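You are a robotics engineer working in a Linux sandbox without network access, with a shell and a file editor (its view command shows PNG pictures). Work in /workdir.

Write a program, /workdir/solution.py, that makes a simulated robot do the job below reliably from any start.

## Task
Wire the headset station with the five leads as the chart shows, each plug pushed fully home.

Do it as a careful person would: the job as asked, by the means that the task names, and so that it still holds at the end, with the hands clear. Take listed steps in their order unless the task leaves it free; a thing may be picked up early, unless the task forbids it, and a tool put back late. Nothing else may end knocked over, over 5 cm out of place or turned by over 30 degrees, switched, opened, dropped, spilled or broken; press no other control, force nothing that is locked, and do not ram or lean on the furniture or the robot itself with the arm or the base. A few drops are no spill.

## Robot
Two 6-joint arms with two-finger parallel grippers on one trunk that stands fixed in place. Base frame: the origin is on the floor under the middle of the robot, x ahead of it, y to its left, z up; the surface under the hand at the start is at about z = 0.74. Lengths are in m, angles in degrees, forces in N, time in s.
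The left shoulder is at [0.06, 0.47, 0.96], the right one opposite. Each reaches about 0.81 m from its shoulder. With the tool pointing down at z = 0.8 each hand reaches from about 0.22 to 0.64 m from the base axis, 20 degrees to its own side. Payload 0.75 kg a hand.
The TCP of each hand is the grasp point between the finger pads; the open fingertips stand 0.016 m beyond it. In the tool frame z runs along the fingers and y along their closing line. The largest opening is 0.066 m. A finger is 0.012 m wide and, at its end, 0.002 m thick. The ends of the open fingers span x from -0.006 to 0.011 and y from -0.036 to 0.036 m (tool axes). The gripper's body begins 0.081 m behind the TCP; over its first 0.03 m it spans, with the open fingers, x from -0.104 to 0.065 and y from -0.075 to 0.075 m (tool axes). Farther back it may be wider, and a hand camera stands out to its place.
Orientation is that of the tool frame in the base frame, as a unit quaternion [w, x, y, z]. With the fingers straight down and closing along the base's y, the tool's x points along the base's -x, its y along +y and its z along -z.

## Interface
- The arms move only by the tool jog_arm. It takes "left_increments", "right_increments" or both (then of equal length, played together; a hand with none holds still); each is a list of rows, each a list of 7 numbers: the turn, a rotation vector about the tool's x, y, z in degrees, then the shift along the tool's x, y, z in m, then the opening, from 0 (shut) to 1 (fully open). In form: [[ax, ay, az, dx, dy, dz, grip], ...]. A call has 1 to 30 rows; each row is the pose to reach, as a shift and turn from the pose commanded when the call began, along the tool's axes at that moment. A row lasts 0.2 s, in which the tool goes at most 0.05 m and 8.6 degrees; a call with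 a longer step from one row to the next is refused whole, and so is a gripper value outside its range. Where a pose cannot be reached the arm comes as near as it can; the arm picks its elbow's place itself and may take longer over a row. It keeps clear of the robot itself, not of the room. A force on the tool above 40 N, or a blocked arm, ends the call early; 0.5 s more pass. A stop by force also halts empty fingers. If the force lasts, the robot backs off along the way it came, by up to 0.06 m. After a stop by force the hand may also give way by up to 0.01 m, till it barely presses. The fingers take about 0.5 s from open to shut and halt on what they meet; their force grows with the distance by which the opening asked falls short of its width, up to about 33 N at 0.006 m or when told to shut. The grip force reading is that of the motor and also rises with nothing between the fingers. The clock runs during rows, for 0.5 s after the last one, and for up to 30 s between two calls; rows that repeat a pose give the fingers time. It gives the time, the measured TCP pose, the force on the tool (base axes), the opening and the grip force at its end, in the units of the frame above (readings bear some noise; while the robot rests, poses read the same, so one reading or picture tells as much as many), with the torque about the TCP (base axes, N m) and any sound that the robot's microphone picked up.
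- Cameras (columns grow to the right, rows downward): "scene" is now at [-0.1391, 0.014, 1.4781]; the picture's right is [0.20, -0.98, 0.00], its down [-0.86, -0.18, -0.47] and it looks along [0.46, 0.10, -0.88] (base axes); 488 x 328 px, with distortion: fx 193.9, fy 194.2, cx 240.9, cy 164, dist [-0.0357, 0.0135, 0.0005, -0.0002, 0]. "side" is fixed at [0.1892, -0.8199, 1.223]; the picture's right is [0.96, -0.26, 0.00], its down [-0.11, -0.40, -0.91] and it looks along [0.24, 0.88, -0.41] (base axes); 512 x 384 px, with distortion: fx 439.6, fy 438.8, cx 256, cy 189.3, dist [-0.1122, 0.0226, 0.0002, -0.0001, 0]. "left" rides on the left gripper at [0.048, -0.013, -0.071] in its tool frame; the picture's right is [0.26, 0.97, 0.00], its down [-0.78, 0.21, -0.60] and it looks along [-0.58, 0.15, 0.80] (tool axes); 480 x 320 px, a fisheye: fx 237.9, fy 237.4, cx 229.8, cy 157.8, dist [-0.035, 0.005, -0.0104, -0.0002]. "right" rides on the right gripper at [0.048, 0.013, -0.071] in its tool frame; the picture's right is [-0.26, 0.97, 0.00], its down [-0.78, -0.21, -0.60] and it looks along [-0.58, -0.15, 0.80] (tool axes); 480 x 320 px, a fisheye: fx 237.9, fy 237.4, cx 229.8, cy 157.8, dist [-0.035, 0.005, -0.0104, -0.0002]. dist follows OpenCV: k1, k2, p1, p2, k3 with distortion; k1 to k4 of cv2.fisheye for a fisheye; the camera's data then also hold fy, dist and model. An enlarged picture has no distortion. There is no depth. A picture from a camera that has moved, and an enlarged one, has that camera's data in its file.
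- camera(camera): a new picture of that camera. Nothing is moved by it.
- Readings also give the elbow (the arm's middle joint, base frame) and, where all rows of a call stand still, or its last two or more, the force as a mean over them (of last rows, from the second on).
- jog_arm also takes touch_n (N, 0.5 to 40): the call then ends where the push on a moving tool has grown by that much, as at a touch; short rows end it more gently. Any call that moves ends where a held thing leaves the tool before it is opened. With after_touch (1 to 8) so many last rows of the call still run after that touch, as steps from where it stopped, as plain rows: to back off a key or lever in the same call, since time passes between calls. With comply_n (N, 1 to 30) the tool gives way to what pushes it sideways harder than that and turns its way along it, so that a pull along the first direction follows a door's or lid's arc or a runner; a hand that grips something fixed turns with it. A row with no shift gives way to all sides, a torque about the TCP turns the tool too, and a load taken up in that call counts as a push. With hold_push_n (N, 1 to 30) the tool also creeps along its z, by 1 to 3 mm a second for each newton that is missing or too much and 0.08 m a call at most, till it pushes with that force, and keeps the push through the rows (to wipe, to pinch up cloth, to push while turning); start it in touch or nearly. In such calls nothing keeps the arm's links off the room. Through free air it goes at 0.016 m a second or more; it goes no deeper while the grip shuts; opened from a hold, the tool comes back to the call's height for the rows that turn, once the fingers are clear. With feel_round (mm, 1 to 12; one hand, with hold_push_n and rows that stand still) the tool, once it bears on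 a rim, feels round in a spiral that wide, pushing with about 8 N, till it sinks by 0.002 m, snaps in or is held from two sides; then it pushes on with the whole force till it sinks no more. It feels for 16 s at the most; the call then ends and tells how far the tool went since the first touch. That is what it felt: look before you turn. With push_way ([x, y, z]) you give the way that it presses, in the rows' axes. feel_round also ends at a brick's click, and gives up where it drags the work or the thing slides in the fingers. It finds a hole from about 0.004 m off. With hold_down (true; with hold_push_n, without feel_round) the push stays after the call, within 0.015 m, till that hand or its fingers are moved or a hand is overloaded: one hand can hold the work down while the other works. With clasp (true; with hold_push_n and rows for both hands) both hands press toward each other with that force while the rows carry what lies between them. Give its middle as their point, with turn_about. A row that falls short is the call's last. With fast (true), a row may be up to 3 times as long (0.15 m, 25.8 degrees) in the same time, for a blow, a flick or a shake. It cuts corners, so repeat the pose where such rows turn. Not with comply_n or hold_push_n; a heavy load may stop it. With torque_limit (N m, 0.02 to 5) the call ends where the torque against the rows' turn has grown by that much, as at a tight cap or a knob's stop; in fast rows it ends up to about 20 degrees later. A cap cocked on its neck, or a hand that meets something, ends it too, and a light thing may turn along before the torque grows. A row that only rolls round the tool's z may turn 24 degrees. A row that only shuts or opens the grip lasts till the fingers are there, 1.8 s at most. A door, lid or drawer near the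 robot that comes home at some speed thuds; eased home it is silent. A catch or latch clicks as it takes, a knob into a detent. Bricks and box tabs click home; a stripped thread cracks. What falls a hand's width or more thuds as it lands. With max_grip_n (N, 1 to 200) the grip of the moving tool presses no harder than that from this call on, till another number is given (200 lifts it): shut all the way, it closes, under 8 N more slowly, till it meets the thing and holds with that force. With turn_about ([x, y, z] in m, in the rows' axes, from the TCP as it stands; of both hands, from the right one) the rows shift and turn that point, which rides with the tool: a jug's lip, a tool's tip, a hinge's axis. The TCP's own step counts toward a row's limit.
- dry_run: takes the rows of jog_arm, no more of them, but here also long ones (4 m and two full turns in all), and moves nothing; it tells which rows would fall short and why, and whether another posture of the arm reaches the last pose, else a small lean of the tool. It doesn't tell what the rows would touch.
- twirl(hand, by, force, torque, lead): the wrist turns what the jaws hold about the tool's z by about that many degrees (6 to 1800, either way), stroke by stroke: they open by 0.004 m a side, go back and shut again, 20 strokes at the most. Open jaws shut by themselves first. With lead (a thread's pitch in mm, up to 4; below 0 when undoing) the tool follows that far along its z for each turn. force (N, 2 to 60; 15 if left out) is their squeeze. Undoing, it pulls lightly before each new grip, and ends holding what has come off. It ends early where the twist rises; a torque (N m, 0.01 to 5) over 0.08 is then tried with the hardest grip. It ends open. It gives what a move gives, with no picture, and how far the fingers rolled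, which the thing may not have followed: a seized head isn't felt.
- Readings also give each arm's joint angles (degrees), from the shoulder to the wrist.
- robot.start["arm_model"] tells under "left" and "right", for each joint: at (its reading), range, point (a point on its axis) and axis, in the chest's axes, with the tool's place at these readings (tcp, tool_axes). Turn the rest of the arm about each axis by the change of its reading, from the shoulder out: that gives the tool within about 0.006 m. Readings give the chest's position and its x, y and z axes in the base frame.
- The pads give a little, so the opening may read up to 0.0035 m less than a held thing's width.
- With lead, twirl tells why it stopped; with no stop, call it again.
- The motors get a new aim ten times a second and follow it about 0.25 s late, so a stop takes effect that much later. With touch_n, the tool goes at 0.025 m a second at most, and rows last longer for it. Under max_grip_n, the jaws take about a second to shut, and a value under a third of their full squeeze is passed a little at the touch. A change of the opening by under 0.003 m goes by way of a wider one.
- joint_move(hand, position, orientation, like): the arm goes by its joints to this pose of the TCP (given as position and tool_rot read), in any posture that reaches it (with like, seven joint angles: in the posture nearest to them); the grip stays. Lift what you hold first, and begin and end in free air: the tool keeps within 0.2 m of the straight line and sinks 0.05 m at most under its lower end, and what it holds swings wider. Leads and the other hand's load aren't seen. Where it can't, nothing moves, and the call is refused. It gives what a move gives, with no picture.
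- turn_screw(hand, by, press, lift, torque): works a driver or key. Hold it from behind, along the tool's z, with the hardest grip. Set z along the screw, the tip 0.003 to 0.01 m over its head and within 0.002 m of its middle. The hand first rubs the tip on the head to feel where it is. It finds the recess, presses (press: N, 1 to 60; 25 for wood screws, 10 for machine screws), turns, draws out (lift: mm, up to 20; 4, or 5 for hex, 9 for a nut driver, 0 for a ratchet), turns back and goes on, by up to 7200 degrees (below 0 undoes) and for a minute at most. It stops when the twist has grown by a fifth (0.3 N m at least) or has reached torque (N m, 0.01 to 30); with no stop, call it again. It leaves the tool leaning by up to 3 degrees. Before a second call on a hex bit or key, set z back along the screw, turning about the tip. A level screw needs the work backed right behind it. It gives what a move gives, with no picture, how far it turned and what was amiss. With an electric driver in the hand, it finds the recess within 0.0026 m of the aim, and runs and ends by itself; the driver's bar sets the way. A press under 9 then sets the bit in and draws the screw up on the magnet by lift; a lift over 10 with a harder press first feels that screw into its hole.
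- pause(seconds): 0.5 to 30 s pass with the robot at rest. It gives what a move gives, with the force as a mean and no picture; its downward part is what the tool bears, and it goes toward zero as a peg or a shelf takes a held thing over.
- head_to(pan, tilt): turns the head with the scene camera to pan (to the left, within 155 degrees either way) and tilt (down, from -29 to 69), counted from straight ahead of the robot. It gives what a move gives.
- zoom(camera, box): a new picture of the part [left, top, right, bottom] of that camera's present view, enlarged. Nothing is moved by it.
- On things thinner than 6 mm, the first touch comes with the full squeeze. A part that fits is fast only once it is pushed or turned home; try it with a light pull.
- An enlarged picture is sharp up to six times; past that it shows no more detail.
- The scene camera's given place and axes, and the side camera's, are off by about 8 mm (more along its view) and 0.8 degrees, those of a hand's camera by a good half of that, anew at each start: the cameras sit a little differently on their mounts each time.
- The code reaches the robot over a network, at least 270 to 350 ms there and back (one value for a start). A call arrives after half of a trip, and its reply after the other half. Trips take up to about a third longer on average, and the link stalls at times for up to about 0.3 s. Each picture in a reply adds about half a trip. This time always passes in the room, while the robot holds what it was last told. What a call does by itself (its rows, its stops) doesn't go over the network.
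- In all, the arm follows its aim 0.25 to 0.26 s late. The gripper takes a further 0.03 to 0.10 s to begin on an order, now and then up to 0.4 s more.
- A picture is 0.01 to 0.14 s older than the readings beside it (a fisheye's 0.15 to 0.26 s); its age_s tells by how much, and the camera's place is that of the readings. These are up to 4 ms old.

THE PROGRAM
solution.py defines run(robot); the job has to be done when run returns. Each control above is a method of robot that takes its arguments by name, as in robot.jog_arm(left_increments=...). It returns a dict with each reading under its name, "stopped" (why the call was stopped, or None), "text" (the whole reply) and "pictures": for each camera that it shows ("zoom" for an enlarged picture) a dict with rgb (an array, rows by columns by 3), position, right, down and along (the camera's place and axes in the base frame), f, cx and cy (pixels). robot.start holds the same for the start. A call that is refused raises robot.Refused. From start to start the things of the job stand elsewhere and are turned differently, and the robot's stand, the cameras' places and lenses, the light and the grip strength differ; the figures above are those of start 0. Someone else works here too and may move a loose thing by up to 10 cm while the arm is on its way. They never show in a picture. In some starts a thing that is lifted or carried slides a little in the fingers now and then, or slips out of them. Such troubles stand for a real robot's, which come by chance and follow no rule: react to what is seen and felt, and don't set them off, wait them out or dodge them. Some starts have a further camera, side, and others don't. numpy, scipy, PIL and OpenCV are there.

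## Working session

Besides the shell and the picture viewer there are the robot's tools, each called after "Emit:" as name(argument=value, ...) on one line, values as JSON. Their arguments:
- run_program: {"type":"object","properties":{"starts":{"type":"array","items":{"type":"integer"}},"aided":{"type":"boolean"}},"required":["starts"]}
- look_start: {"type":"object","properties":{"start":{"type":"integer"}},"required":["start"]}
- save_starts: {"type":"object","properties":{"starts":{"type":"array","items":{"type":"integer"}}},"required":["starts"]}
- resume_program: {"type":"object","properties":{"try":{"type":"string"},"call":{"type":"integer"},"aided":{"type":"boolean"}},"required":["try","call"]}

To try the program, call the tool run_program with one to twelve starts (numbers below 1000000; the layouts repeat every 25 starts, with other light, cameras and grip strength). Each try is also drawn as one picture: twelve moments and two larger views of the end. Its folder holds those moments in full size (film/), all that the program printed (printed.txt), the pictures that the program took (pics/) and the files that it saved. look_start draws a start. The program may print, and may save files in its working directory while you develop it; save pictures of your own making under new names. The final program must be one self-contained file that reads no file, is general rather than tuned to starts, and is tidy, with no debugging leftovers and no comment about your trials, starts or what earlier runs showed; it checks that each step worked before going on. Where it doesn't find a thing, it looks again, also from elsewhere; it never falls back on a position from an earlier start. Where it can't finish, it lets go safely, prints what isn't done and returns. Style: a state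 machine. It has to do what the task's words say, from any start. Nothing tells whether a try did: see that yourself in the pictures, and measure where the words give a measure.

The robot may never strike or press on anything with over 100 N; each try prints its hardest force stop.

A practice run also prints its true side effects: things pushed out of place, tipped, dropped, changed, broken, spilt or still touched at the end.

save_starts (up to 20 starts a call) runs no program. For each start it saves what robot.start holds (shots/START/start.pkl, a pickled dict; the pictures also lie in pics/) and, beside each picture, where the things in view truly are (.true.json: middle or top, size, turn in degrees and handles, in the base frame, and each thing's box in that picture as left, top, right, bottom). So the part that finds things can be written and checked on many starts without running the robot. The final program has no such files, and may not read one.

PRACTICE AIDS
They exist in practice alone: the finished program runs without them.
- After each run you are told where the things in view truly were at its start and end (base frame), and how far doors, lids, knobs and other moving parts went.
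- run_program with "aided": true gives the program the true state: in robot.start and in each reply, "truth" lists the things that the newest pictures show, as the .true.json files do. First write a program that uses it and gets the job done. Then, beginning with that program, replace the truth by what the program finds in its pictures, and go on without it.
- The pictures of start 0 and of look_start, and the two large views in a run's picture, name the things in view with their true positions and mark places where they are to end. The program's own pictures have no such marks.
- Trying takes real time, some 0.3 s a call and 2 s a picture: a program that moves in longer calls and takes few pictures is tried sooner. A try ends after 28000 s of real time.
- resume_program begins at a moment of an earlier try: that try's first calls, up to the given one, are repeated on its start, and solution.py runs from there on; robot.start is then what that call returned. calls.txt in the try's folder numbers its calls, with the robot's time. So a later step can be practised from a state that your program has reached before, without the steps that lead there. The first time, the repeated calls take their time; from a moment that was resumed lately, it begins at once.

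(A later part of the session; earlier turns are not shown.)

View /workdir/tmp/b0.png

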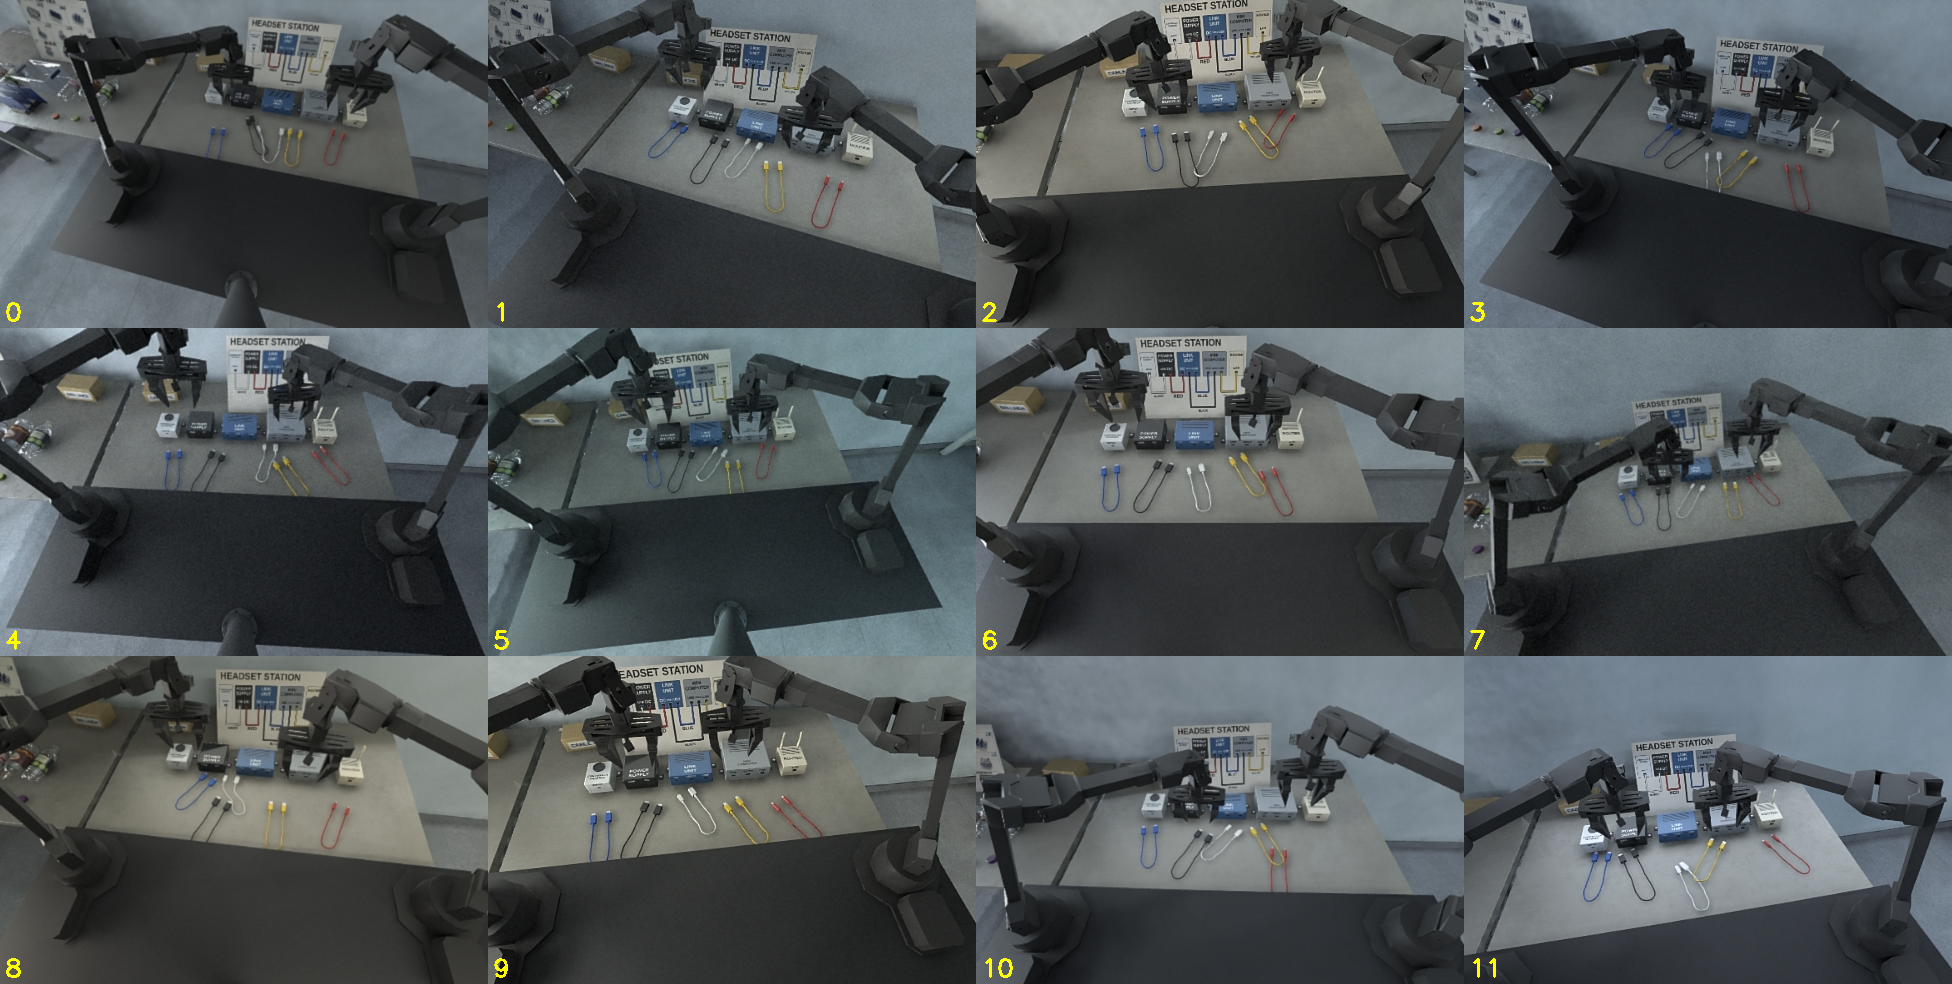

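```bash
cd /workdir; python3 -c "
import cv2, numpy as np, os, pickle, json
ims=[]
for s in range(25):
    im=cv2.imread(f'shots/{s}/pics/000_side.png')
    im=cv2.resize(im,(400,300),interpolation=cv2.INTER_AREA)
    cv2.putText(im,str(s),(5,290),0,0.8,(0,255,255),2)
    ims.append(im)
cv2.imwrite(f'tmp/b1.png',np.vstack([np.hstack(ims[i:i+5]) for i in range(0,len(ims),5)]))
names=set()
for s in range(25):
    T={}
    for c in ['scene','left','right','side']:
        for t in json.load(open(f'shots/{s}/pics/000_{c}.true.json'))['things']:
            names.add(t['name'])
            if 'plug' in t['name']: T[(t['name'],tuple(t['centre']))]=t
    print(s,' | '.join(f\"{k[0][:3]} {k[1][0]:.2f},{k[1][1]:.2f},{k[1][2]:.3f} {t['yaw']+90:.0f}\" for k,t in sorted(T.items())))
print(names)
"
```

```text
0 bla 0.45,0.11,0.746 18 | bla 0.47,0.10,0.746 28 | blu 0.36,0.26,0.745 6 | blu 0.37,0.21,0.745 6 | red 0.47,-0.33,0.746 -14 | red 0.48,-0.29,0.746 -14 | whi 0.42,0.05,0.745 27 | whi 0.43,-0.05,0.745 -1 | yel 0.43,-0.14,0.746 -1 | yel 0.43,-0.09,0.746 -1
1 bla 0.48,0.24,0.745 -7 | bla 0.48,0.29,0.745 -7 | blu 0.50,0.42,0.745 -13 | blu 0.51,0.46,0.745 -13 | red 0.42,-0.19,0.746 -11 | red 0.42,-0.14,0.746 -11 | whi 0.50,0.11,0.745 -14 | whi 0.51,0.16,0.744 -14 | yel 0.42,0.07,0.746 15 | yel 0.43,0.02,0.746 15
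2 bla 0.42,0.10,0.745 11 | bla 0.42,0.06,0.745 9 | blu 0.45,0.22,0.745 13 | blu 0.46,0.17,0.745 13 | red 0.49,-0.34,0.746 -37 | red 0.51,-0.30,0.746 -35 | whi 0.41,-0.07,0.745 -24 | whi 0.42,-0.03,0.744 -22 | yel 0.46,-0.15,0.746 27 | yel 0.48,-0.19,0.747 25
3 bla 0.43,0.16,0.745 -34 | bla 0.45,0.20,0.745 -34 | blu 0.45,0.30,0.745 -20 | blu 0.46,0.35,0.745 -20 | red 0.39,-0.16,0.746 16 | red 0.40,-0.21,0.746 16 | whi 0.36,0.15,0.744 15 | whi 0.37,0.10,0.745 15 | yel 0.39,-0.03,0.746 -28 | yel 0.41,0.01,0.746 -28
4 bla 0.38,0.11,0.745 -20 | bla 0.40,0.15,0.745 -20 | blu 0.38,0.34,0.745 8 | blu 0.39,0.29,0.745 8 | red 0.42,-0.29,0.746 33 | red 0.45,-0.33,0.746 33 | whi 0.45,-0.07,0.744 -1 | whi 0.45,-0.12,0.745 -1 | yel 0.35,-0.12,0.746 31 | yel 0.38,-0.16,0.746 31
5 bla 0.44,0.12,0.745 -19 | bla 0.45,0.16,0.745 -19 | blu 0.45,0.33,0.745 14 | blu 0.46,0.28,0.745 14 | red 0.44,-0.27,0.746 -22 | red 0.45,-0.22,0.746 -22 | whi 0.43,-0.04,0.745 -33 | whi 0.46,0.00,0.744 -33 | yel 0.36,-0.04,0.746 1 | yel 0.36,-0.09,0.746 1
6 bla 0.44,0.18,0.745 -20 | bla 0.46,0.23,0.745 -20 | blu 0.43,0.42,0.745 13 | blu 0.44,0.38,0.745 13 | red 0.41,-0.16,0.746 16 | red 0.42,-0.21,0.746 16 | whi 0.42,0.10,0.744 15 | whi 0.44,0.06,0.745 15 | yel 0.47,-0.06,0.746 26 | yel 0.49,-0.10,0.746 26
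7 bla 0.49,0.12,0.745 3 | bla 0.49,0.08,0.745 -1 | blu 0.48,0.29,0.745 22 | blu 0.50,0.24,0.745 22 | red 0.50,-0.31,0.746 21 | red 0.51,-0.35,0.746 21 | whi 0.48,-0.08,0.745 -33 | whi 0.50,-0.04,0.744 -31 | yel 0.47,-0.23,0.746 -4 | yel 0.47,-0.18,0.746 -4
8 bla 0.37,0.12,0.745 -19 | bla 0.39,0.17,0.745 -19 | blu 0.48,0.20,0.745 -29 | blu 0.50,0.24,0.745 -29 | red 0.40,-0.31,0.746 -21 | red 0.42,-0.27,0.746 -21 | whi 0.50,0.11,0.745 -8 | whi 0.50,0.15,0.744 -8 | yel 0.39,-0.08,0.746 -2 | yel 0.39,-0.03,0.746 -2
9 bla 0.38,0.16,0.745 -21 | bla 0.40,0.20,0.745 -21 | blu 0.37,0.37,0.745 5 | blu 0.37,0.32,0.745 5 | red 0.35,-0.23,0.746 30 | red 0.37,-0.28,0.746 30 | whi 0.42,0.08,0.744 26 | whi 0.45,0.04,0.745 26 | yel 0.36,-0.07,0.746 27 | yel 0.38,-0.12,0.746 27
10 bla 0.43,0.07,0.745 -27 | bla 0.45,0.11,0.745 -27 | blu 0.46,0.33,0.745 11 | blu 0.47,0.28,0.745 11 | red 0.37,-0.22,0.746 -7 | red 0.37,-0.17,0.746 -7 | whi 0.46,-0.05,0.745 -39 | whi 0.49,-0.01,0.744 -39 | yel 0.47,-0.11,0.746 27 | yel 0.49,-0.15,0.746 27
11 bla 0.48,0.20,0.745 21 | bla 0.50,0.16,0.745 21 | blu 0.50,0.25,0.745 -7 | blu 0.50,0.30,0.745 -7 | red 0.46,-0.34,0.746 27 | red 0.48,-0.38,0.746 27 | whi 0.40,0.01,0.744 17 | whi 0.41,-0.02,0.746 32 | yel 0.47,-0.17,0.746 -33 | yel 0.50,-0.13,0.746 -31
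12 bla 0.41,0.18,0.745 17 | bla 0.42,0.13,0.745 17 | blu 0.44,0.29,0.745 -8 | blu 0.45,0.34,0.745 -8 | red 0.39,-0.23,0.746 26 | red 0.41,-0.28,0.746 26 | whi 0.35,0.09,0.744 28 | whi 0.38,0.04,0.745 28 | yel 0.41,-0.12,0.746 0 | yel 0.41,-0.07,0.746 0
13 bla 0.47,0.14,0.745 5 | bla 0.47,0.09,0.745 5 | blu 0.48,0.32,0.745 -38 | blu 0.51,0.36,0.745 -39 | red 0.47,-0.27,0.746 5 | red 0.47,-0.31,0.746 5 | whi 0.46,0.03,0.744 1 | whi 0.46,-0.02,0.745 1 | yel 0.46,-0.07,0.746 26 | yel 0.48,-0.12,0.746 26
14 bla 0.37,0.04,0.745 -23 | bla 0.39,0.08,0.745 -23 | blu 0.38,0.27,0.745 9 | blu 0.39,0.22,0.745 9 | red 0.51,-0.26,0.746 16 | red 0.52,-0.30,0.746 16 | whi 0.48,0.08,0.744 8 | whi 0.49,0.03,0.745 8 | yel 0.41,-0.17,0.746 22 | yel 0.43,-0.22,0.746 22
15 bla 0.43,0.16,0.745 22 | bla 0.45,0.12,0.745 22 | blu 0.42,0.28,0.745 -27 | blu 0.45,0.32,0.745 -27 | red 0.47,-0.35,0.746 -17 | red 0.48,-0.30,0.746 -17 | whi 0.45,-0.02,0.744 10 | whi 0.46,-0.07,0.745 10 | yel 0.45,-0.13,0.746 33 | yel 0.48,-0.17,0.746 33
16 bla 0.46,0.29,0.745 13 | bla 0.47,0.24,0.745 13 | blu 0.41,0.39,0.745 -1 | blu 0.41,0.44,0.745 -1 | red 0.37,-0.07,0.746 2 | red 0.37,-0.12,0.746 2 | whi 0.46,0.05,0.745 -21 | whi 0.47,0.09,0.744 -21 | yel 0.39,0.04,0.746 9 | yel 0.40,-0.00,0.746 9
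17 bla 0.39,0.19,0.745 -25 | bla 0.41,0.23,0.745 -25 | blu 0.41,0.34,0.745 -26 | blu 0.43,0.38,0.745 -26 | red 0.40,-0.24,0.746 -14 | red 0.41,-0.20,0.746 -14 | whi 0.40,0.03,0.745 -7 | whi 0.41,0.08,0.744 -7 | yel 0.35,-0.14,0.746 -21 | yel 0.37,-0.09,0.746 -21
18 bla 0.41,0.13,0.745 -35 | bla 0.43,0.17,0.745 -35 | blu 0.44,0.27,0.745 -10 | blu 0.45,0.32,0.745 -10 | red 0.43,-0.27,0.746 5 | red 0.44,-0.31,0.746 5 | whi 0.44,0.05,0.744 5 | whi 0.45,0.00,0.745 5 | yel 0.43,-0.10,0.746 0 | yel 0.43,-0.05,0.746 0
19 bla 0.40,0.21,0.745 -36 | bla 0.43,0.25,0.745 -36 | blu 0.34,0.36,0.745 15 | blu 0.35,0.31,0.745 15 | red 0.47,-0.25,0.746 23 | red 0.49,-0.29,0.746 23 | whi 0.42,0.16,0.744 2 | whi 0.43,0.11,0.745 2 | yel 0.44,-0.10,0.746 -36 | yel 0.47,-0.06,0.746 -36
20 bla 0.46,0.30,0.745 12 | bla 0.47,0.25,0.745 12 | blu 0.48,0.40,0.745 0 | blu 0.48,0.44,0.745 0 | red 0.37,-0.13,0.746 21 | red 0.39,-0.18,0.746 21 | whi 0.41,0.06,0.745 -39 | whi 0.44,0.10,0.744 -39 | yel 0.50,-0.02,0.746 16 | yel 0.51,-0.07,0.746 16
21 bla 0.44,0.13,0.745 -6 | bla 0.44,0.18,0.745 -6 | blu 0.35,0.29,0.745 19 | blu 0.36,0.25,0.745 19 | red 0.43,-0.27,0.746 10 | red 0.44,-0.32,0.746 10 | whi 0.37,0.03,0.744 24 | whi 0.39,-0.01,0.745 24 | yel 0.40,-0.19,0.746 -3 | yel 0.40,-0.14,0.746 -3
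22 bla 0.36,0.19,0.745 -31 | bla 0.39,0.23,0.745 -31 | blu 0.44,0.49,0.745 26 | blu 0.46,0.45,0.745 26 | red 0.39,-0.14,0.746 6 | red 0.40,-0.19,0.746 6 | whi 0.46,0.11,0.744 16 | whi 0.48,0.06,0.745 20 | yel 0.45,-0.04,0.746 -15 | yel 0.45,0.01,0.747 -10
23 bla 0.36,0.24,0.745 34 | bla 0.39,0.20,0.746 35 | blu 0.35,0.30,0.745 -11 | blu 0.36,0.35,0.745 -11 | red 0.38,-0.21,0.746 30 | red 0.40,-0.25,0.746 30 | whi 0.40,-0.00,0.745 -42 | whi 0.42,0.04,0.744 -40 | yel 0.41,-0.09,0.746 37 | yel 0.43,-0.12,0.746 38
24 bla 0.45,0.18,0.745 26 | bla 0.47,0.14,0.745 24 | blu 0.37,0.31,0.745 -23 | blu 0.39,0.35,0.745 -23 | red 0.38,-0.23,0.746 -5 | red 0.38,-0.18,0.746 -5 | whi 0.40,-0.02,0.745 -22 | whi 0.41,0.03,0.745 -20 | yel 0.43,-0.09,0.746 5 | yel 0.44,-0.13,0.746 5
{'wiring chart', 'black plug', 'yellow lead', 'red lead', 'white lead', 'black lead', 'white plug', 'red plug', 'yellow plug', 'blue lead', 'blue plug'}
```

View /workdir/tmp/b1.png

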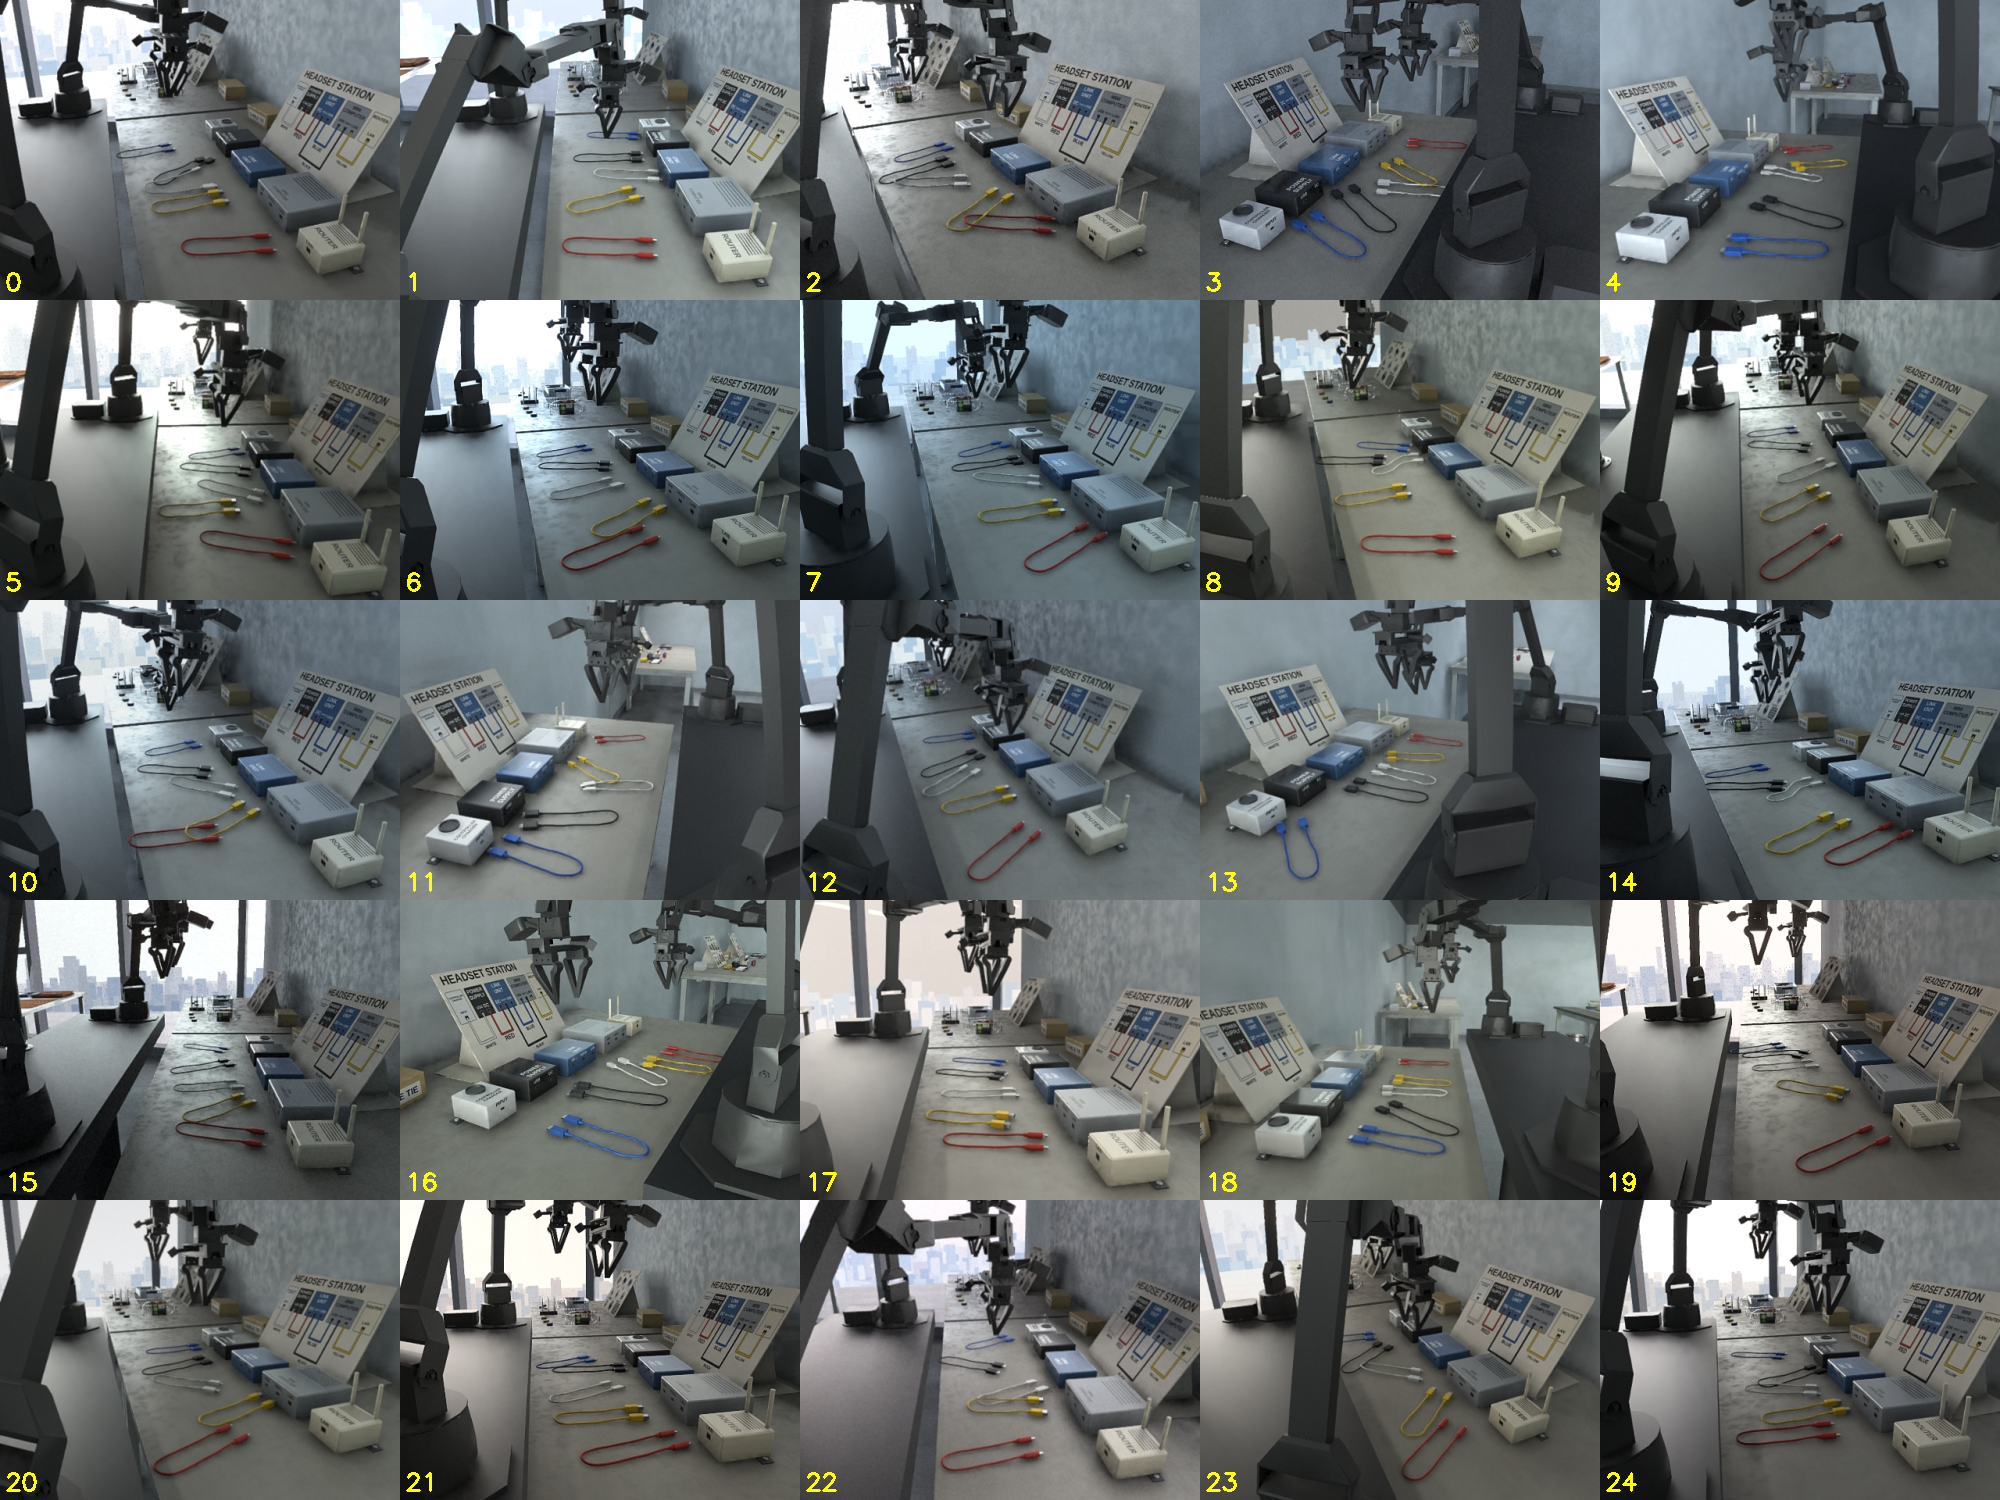

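```bash
cd /workdir; cat > solution.py <<'EOF'
import numpy as np, time, os, sys, pickle
from scipy.spatial.transform import Rotation as Rot

def quat(q): return Rot.from_quat([q[1],q[2],q[3],q[0]]).as_matrix()
def down(yaw=0,tilt=0):
    R0=np.diag([-1.,1,-1])
    return Rot.from_euler('z',yaw,degrees=True).as_matrix()@Rot.from_euler('y',-tilt,degrees=True).as_matrix()@R0
def run(robot):
    print(os.getcwd(), os.listdir('.'), sys.version, os.cpu_count())
    print([a for a in dir(robot) if not a.startswith('_')])
    s=robot.start
    cmd={h:(np.array(s[h+'_position']),quat(s[h+'_tool_rot'])) for h in ('left','right')}
    def rows(h,p,R,g,n):
        p0,R0=cmd[h]
        rv=Rot.from_matrix(R0.T@R).as_rotvec(degrees=True); d=R0.T@(np.array(p)-p0)
        return [list(rv*k/n)+list(d*k/n)+[g] for k in range(1,n+1)]
    def go(h,p,R,g=1,n=12,**kw):
        r=robot.jog_arm(**{h+'_increments':rows(h,p,R,g,n)},**kw)
        cmd[h]=(np.array(p),R)
        print('GO',h,p,list(r['pictures']),r['stopped']); print(r['text']); return r
    t=time.time()
    r=robot.zoom(camera='scene',box=[240,10,350,95]); print(r['text'], {k:(v if k!='rgb' else v.shape) for k,v in r['pictures']['zoom'].items()}, time.time()-t)
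    for tilt in (0,20,30,40):
        for y in (0.1,0.0,-0.1):
            r=robot.dry_run(left_increments=rows('left',[0.5,y,0.775],down(0,tilt),1,1)); print(tilt,y,r['text'])
    go('right',[0.35,-0.35,0.95],down(0,30))
    go('left',[0.44,0.2,0.82],down(0,30))
    r=robot.camera(camera='left'); print(r['text'])
    r=robot.zoom(camera='left',box=[150,60,330,240]); print({k:(v if k!='rgb' else v.shape) for k,v in r['pictures']['zoom'].items()})
    r=robot.zoom(camera='left',box=[0,0,480,320]); print({k:(v if k!='rgb' else v.shape) for k,v in r['pictures']['zoom'].items()})
    r=robot.camera(camera='side')
    go('left',[0.44,0.05,0.82],down(0,30))
    r=robot.zoom(camera='left',box=[150,60,330,240])
    go('left',[0.35,0.35,0.95],down(0,30))
    go('right',[0.44,-0.15,0.82],down(0,30))
    r=robot.zoom(camera='right',box=[120,60,360,220])
    r=robot.zoom(camera='scene',box=[190,70,390,180]); print({k:(v if k!='rgb' else v.shape) for k,v in r['pictures']['zoom'].items()})
    print(time.time()-t)
EOF
```

```text
(no output)
```

Emit:
run_program(starts=[0], aided=true)

```text
start 0: the program ran to its end; ended at 24 s after 25 calls; force stops 0; side effects: none; picture: runs/003_start0/film.png
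truly, at the start (base frame, m): white lead middle [0.326, -0.013, 0.744]; white plug middle [0.42, 0.054, 0.745], turned -63.0 degrees; white plug middle [0.427, -0.052, 0.745], turned -91.0 degrees; red lead middle [0.372, -0.286, 0.743]; red plug middle [0.477, -0.287, 0.746], turned -104.0 degrees; red plug middle [0.465, -0.334, 0.746], turned -104.0 degrees; black lead middle [0.359, 0.052, 0.743]; black plug middle [0.45, 0.112, 0.746], turned -72.0 degrees; black plug middle [0.475, 0.098, 0.746], turned -62.0 degrees; blue lead middle [0.263, 0.228, 0.743]; blue plug middle [0.363, 0.262, 0.745], turned -84.0 degrees; blue plug middle [0.368, 0.215, 0.745], turned -84.0 degrees; yellow lead middle [0.329, -0.111, 0.743]; yellow plug middle [0.432, -0.089, 0.746], turned -91.0 degrees; yellow plug middle [0.431, -0.137, 0.746], turned -91.0 degrees
truly, at the end (base frame, m): white lead middle [0.326, -0.013, 0.744]; white plug middle [0.42, 0.054, 0.745], turned -63.0 degrees; white plug middle [0.427, -0.052, 0.745], turned -91.0 degrees; red lead middle [0.372, -0.286, 0.743]; red plug middle [0.477, -0.287, 0.746], turned -104.0 degrees; red plug middle [0.465, -0.334, 0.746], turned -104.0 degrees; black lead middle [0.359, 0.052, 0.743]; black plug middle [0.45, 0.112, 0.746], turned -72.0 degrees; black plug middle [0.475, 0.098, 0.746], turned -62.0 degrees; blue lead middle [0.263, 0.228, 0.743]; blue plug middle [0.363, 0.262, 0.745], turned -84.0 degrees; blue plug middle [0.368, 0.215, 0.745], turned -84.0 degrees; yellow lead middle [0.329, -0.111, 0.743]; yellow plug middle [0.432, -0.089, 0.746], turned -91.0 degrees; yellow plug middle [0.431, -0.137, 0.746], turned -91.0 degrees; wiring chart middle [0.805, -0.017, 0.873], turned -87.0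 degrees
]
left_elbow: [0.195, 0.2681, 1.1461]
right_position: [0.3487, -0.3488, 0.9472]
right_tool_rot: [0.252, -0.001, 0.968, 0.003]
right_wrist_force: [5.3, 4.0, -1.0]
right_moment: [-0.04, 0.17, -0.07]
right_width: 0.0659
right_grasp_force: 0.2
right_joint angles: [32.1, -18.5, 0.0, 136.7, -24.0, 38.8, 47.7]
right_elbow: [0.027, -0.4911, 1.2629]
left joints allow a turn about the tool's z of: [250.0, -90.0]
chest position: [0.0, -0.0002, 0.96]
chest axes: [[1.0, 0.0, 0.0], [0.0, 1.0, 0.0], [0.0, 0.0, 1.0]]
head pan, tilt: [11.7, 61.9]
GO left [0.35, 0.35, 0.95] [] None
clock: 19.7
left_position: [0.3517, 0.3471, 0.9488]
left_tool_rot: [0.259, 0.001, 0.966, -0.002]
left_wrist_force: [8.9, -6.3, -1.4]
left_moment: [-0.14, -0.17, -0.12]
left_width: 0.0659
left_grasp_force: 0.0
left_joint angles: [32.5, -18.2, 0.0, 136.4, -25.2, 38.4, 48.9]
left_elbow: [0.0291, 0.4899, 1.264]
right_position: [0.3483, -0.3491, 0.9471]
right_tool_rot: [0.252, -0.001, 0.968, 0.003]
right_wrist_force: [5.6, 3.9, -1.3]
right_moment: [-0.06, 0.14, -0.07]
right_width: 0.0659
right_grasp_force: 0.1
right_joint angles: [32.1, -18.5, 0.0, 136.8, -24.0, 38.8, 47.7]
right_elbow: [0.027, -0.4911, 1.2629]
left joints allow a turn about the tool's z of: [220.0, -120.0]
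chest position: [0.0, -0.0002, 0.96]
chest axes: [[1.0, 0.0, 0.0], [0.0, 1.0, 0.0], [0.0, 0.0, 1.0]]
head pan, tilt: [11.7, 61.9]
GO right [0.44, -0.15, 0.82] [] None
clock: 22.9
left_position: [0.3505, 0.3495, 0.948]
left_tool_rot: [0.258, -0.001, 0.966, -0.001]
left_wrist_force: [6.7, -6.7, -1.1]
left_moment: [-0.01, -0.06, -0.02]
left_width: 0.0659
left_grasp_force: 0.0
left_joint angles: [32.2, -18.4, 0.0, 136.7, -25.1, 38.5, 48.8]
left_elbow: [0.0269, 0.4901, 1.2629]
right_position: [0.4395, -0.1514, 0.8235]
right_tool_rot: [0.259, -0.001, 0.966, 0.003]
right_wrist_force: [-6.4, -10.3, 1.2]
right_moment: [0.17, -0.08, 0.18]
right_width: 0.0659
right_grasp_force: 0.0
right_joint angles: [48.6, 28.9, 0.0, 102.2, -40.8, 34.8, 79.7]
right_elbow: [0.19, -0.3219, 1.1939]
right joints allow a turn about the tool's z of: [90.0, -250.0]
chest position: [0.0, -0.0002, 0.96]
chest axes: [[1.0, 0.0, 0.0], [0.0, 1.0, 0.0], [0.0, 0.0, 1.0]]
head pan, tilt: [11.7, 61.9]
{'position': array([-0.1391,  0.014 ,  1.4781]), 'right': array([ 0.202 , -0.9794,  0.    ]), 'down': array([-0.8641, -0.1782, -0.4707]), 'along': array([ 0.461 ,  0.0951, -0.8823]), 'f': 464.2, 'cx': 123.0, 'cy': 259.2, 'age_s': 0.02, 'rgb': (327, 488, 3)}
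36.04918551445007
```

```bash
cd /workdir; ls runs/003_start0 runs/003_start0/*/; cat runs/003_start0/calls.txt | cut -c1-200; grep -v -E "elbow|chest|head pan|width|grasp_force|moment" runs/003_start0/printed.txt | head -80 | cut -c1-400
```

```text
runs/003_start0:
calls.txt
film
film.png
pics
printed.txt
solution.py

runs/003_start0/film/:
00_0s.png
01_0s.png
02_8s.png
03_8s.png
04_8s.png
05_13s.png
06_13s.png
07_20s.png
08_20s.png
09_20s.png
10_24s.png
11_24s.png

runs/003_start0/pics/:
000_left.json
000_left.png
000_right.json
000_right.png
000_scene.json
000_scene.png
000_side.json
000_side.png
001_zoom.json
001_zoom.png
017_left.json
017_left.png
018_zoom.json
018_zoom.png
019_zoom.json
019_zoom.png
020_side.json
020_side.png
023_zoom.json
023_zoom.png
027_zoom.json
027_zoom.png
028_zoom.json
028_zoom.png
1 0.3 s zoom
2 0.8 s dry_run
3 1.1 s dry_run
4 1.4 s dry_run
5 1.7 s dry_run
6 2.1 s dry_run
7 2.4 s dry_run
8 2.7 s dry_run
9 3.0 s dry_run
10 3.4 s dry_run
11 3.7 s dry_run
12 4.0 s dry_run
13 4.4 s dry_run
14 7.6 s jog_arm
15 10.8 s jog_arm
16 11.2 s camera
17 11.7 s zoom
18 12.2 s zoom
19 12.7 s camera
20 16.0 s jog_arm
21 16.4 s zoom
22 19.7 s jog_arm
23 22.9 s jog_arm
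24 23.4 s zoom
25 23.9 s zoom
/workdir/runs/003_start0 ['.link', 'solution.py', 'printed.txt', 'pics'] 3.13.15 (main, Aug  5 2026, 12:25:43) [GCC 15.3.0] 2
['Refused', 'start']
3.71 times; it has an f, cx and cy of its own {'position': array([-0.1391,  0.014 ,  1.4781]), 'right': array([ 0.202 , -0.9794,  0.    ]), 'down': array([-0.8641, -0.1782, -0.4707]), 'along': array([ 0.461 ,  0.0951, -0.8823]), 'f': 719.6, 'cx': 38.3, 'cy': 584.4, 'age_s': 0.024, 'rgb': (327, 488, 3)} 1.0535383224487305
0 0.1 every row is in reach
0 0.0 left hand would fall short: row 1 (row 1: joint 2 at its end (1 is at the shoulder); short by 0.06 m and 0.0 degrees; no clear posture reaches the last pose from here; it does with the tool turned by [-21.0, -21.0, 0.0] degrees about the base axes)
0 -0.1 left hand would fall short: row 1 (row 1: joint 2 at its end (1 is at the shoulder); short by 0.156 m and 0.0 degrees; no clear posture reaches the last pose from here)
20 0.1 every row is in reach
20 0.0 every row is in reach
20 -0.1 left hand would fall short: row 1 (row 1: joint 2 at its end (1 is at the shoulder); short by 0.116 m and 7.0 degrees; no clear posture reaches the last pose from here)
30 0.1 every row is in reach
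30 0.0 every row is in reach
30 -0.1 left hand would fall short: row 1 (row 1: joint 2 at its end (1 is at the shoulder); short by 0.094 m and 8.0 degrees; no clear posture reaches the last pose from here)
40 0.1 every row is in reach
40 0.0 every row is in reach
40 -0.1 left hand would fall short: row 1 (row 1: joint 2 at its end (1 is at the shoulder); short by 0.074 m and 9.0 degrees; no clear posture reaches the last pose from here)
GO right [0.35, -0.35, 0.95] [] None
clock: 7.6
left_position: [0.3845, 0.1643, 0.9701]
left_tool_rot: [-0.006, -0.001, 1.0, 0.004]
left_wrist_force: [-1.9, 2.0, -0.2]
left_joint angles: [43.2, 19.0, 0.0, 81.5, 0.1, 80.4, 43.2]
right_position: [0.3495, -0.3476, 0.9481]
right_tool_rot: [0.251, -0.001, 0.968, 0.003]
right_wrist_force: [8.6, 6.7, 0.7]
right_joint angles: [32.3, -18.3, 0.0, 136.2, -23.8, 39.2, 47.7]
right joints allow a turn about the tool's z of: [120.0, -220.0]
GO left [0.44, 0.2, 0.82] [] None
clock: 10.8
left_position: [0.4431, 0.198, 0.8297]
left_tool_rot: [0.263, -0.003, 0.965, -0.005]
left_wrist_force: [2.1, -2.0, 3.4]
left_joint angles: [43.8, 23.7, 0.0, 110.4, -43.7, 30.0, 79.7]
right_position: [0.3491, -0.3483, 0.9474]
right_tool_rot: [0.252, -0.002, 0.968, 0.003]
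right_wrist_force: [6.9, 4.9, 0.6]
right_joint angles: [32.2, -18.4, 0.0, 136.5, -24.0, 38.9, 47.7]
left joints allow a turn about the tool's z of: [250.0, -90.0]
taken
{'position': array([0.3648, 0.1854, 0.8663]), 'right': array([-0.2207,  0.9654, -0.1388]), 'down': array([0.3648, 0.2136, 0.9062]), 'along': array([ 0.9045,  0.1493, -0.3993]), 'f': 554.7, 'cx': 209.4, 'cy': 263.3, 'age_s': 0.247, 'rgb': (480, 480, 3)}
{'position': array([0.3647, 0.1855, 0.8662]), 'right': array([-0.2206,  0.9655, -0.1384]), 'down': array([0.3651, 0.2133, 0.9062]), 'along': array([ 0.9044,  0.1493, -0.3996]), 'f': 111.9, 'cx': 239.8, 'cy': 239.8, 'age_s': 0.251, 'rgb': (480, 480, 3)}
GO left [0.44, 0.05, 0.82] [] None
clock: 16.0
left_position: [0.4414, 0.0525, 0.8248]
left_tool_rot: [0.263, -0.002, 0.965, 0.0]
left_wrist_force: [-8.0, 13.2, 1.9]
left_joint angles: [56.1, 41.3, 0.0, 78.6, -34.7, 47.6, 77.3]
right_position: [0.3487, -0.3488, 0.9472]
right_tool_rot: [0.252, -0.001, 0.968, 0.003]
right_wrist_force: [5.3, 4.0, -1.0]
right_joint angles: [32.1, -18.5, 0.0, 136.7, -24.0, 38.8, 47.7]
left joints allow a turn about the tool's z of: [250.0, -90.0]
GO left [0.35, 0.35, 0.95] [] None
clock: 19.7
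left_position: [0.3517, 0.3471, 0.9488]
left_tool_rot: [0.259, 0.001, 0.966, -0.002]
left_wrist_force: [8.9, -6.3, -1.4]
left_joint angles: [32.5, -18.2, 0.0, 136.4, -25.2, 38.4, 48.9]
right_position: [0.3483, -0.3491, 0.9471]
right_tool_rot: [0.252, -0.001, 0.968, 0.003]
right_wrist_force: [5.6, 3.9, -1.3]
right_joint angles: [32.1, -18.5, 0.0, 136.8, -24.0, 38.8, 47.7]
left joints allow a turn about the tool's z of: [220.0, -120.0]
GO right [0.44, -0.15, 0.82] [] None
clock: 22.9
left_position: [0.3505, 0.3495, 0.948]
left_tool_rot: [0.258, -0.001, 0.966, -0.001]
left_wrist_force: [6.7, -6.7, -1.1]
left_joint angles: [32.2, -18.4, 0.0, 136.7, -25.1, 38.5, 48.8]
right_position: [0.4395, -0.1514, 0.8235]
right_tool_rot: [0.259, -0.001, 0.966, 0.003]
right_wrist_force: [-6.4, -10.3, 1.2]
right_joint angles: [48.6, 28.9, 0.0, 102.2, -40.8, 34.8, 79.7]
right joints allow a turn about the tool's z of: [90.0, -250.0]
{'position': array([-0.1391,  0.014 ,  1.4781]), 'right': array([ 0.202 , -0.9794,  0.    ]), 'down': array([-0.8641, -0.1782, -0.4707]), 'along': array([ 0.461 ,  0.0951, -0.8823]), 'f': 464.2, 'cx': 123.0, 'cy': 259.2, 'age_s': 0.02, 'rgb': (327, 488, 3)}
36.04918551445007
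```

```bash
cd /workdir; cat > mont.py <<'EOF'
import sys, cv2, numpy as np, os
def mont(files,out,cols=3,h=480,label=True):
    ims=[]
    for f in files:
        im=cv2.imread(f) if isinstance(f,str) else f
        im=cv2.resize(im,(int(im.shape[1]*h/im.shape[0]),h),interpolation=cv2.INTER_AREA if im.shape[0]>h else cv2.INTER_CUBIC)
        if label and isinstance(f,str): cv2.putText(im,os.path.basename(f)[:-4],(4,14),0,0.45,(0,255,255),1)
        ims.append(im)
    rows=[np.hstack(ims[i:i+cols]) for i in range(0,len(ims),cols)]
    W=max(r.shape[1] for r in rows)
    cv2.imwrite(out,np.vstack([np.pad(r,((0,0),(0,W-r.shape[1]),(0,0))) for r in rows]))
if __name__=='__main__':
    mont(sys.argv[4:],sys.argv[1],int(sys.argv[2]),int(sys.argv[3]))
EOF
cd runs/003_start0/pics; python3 /workdir/mont.py /workdir/tmp/a.png 3 440 001_zoom.png 017_left.png 018_zoom.png 019_zoom.png 020_side.png 023_zoom.png 027_zoom.png 028_zoom.png; cat 018_zoom.json
```

```text
{"position": [0.3648, 0.1854, 0.8663], "right": [-0.2207, 0.9654, -0.1388], "down": [0.3648, 0.2136, 0.9062], "along": [0.9045, 0.1493, -0.3993], "f": 554.7, "cx": 209.4, "cy": 263.3, "age_s": 0.247}
```

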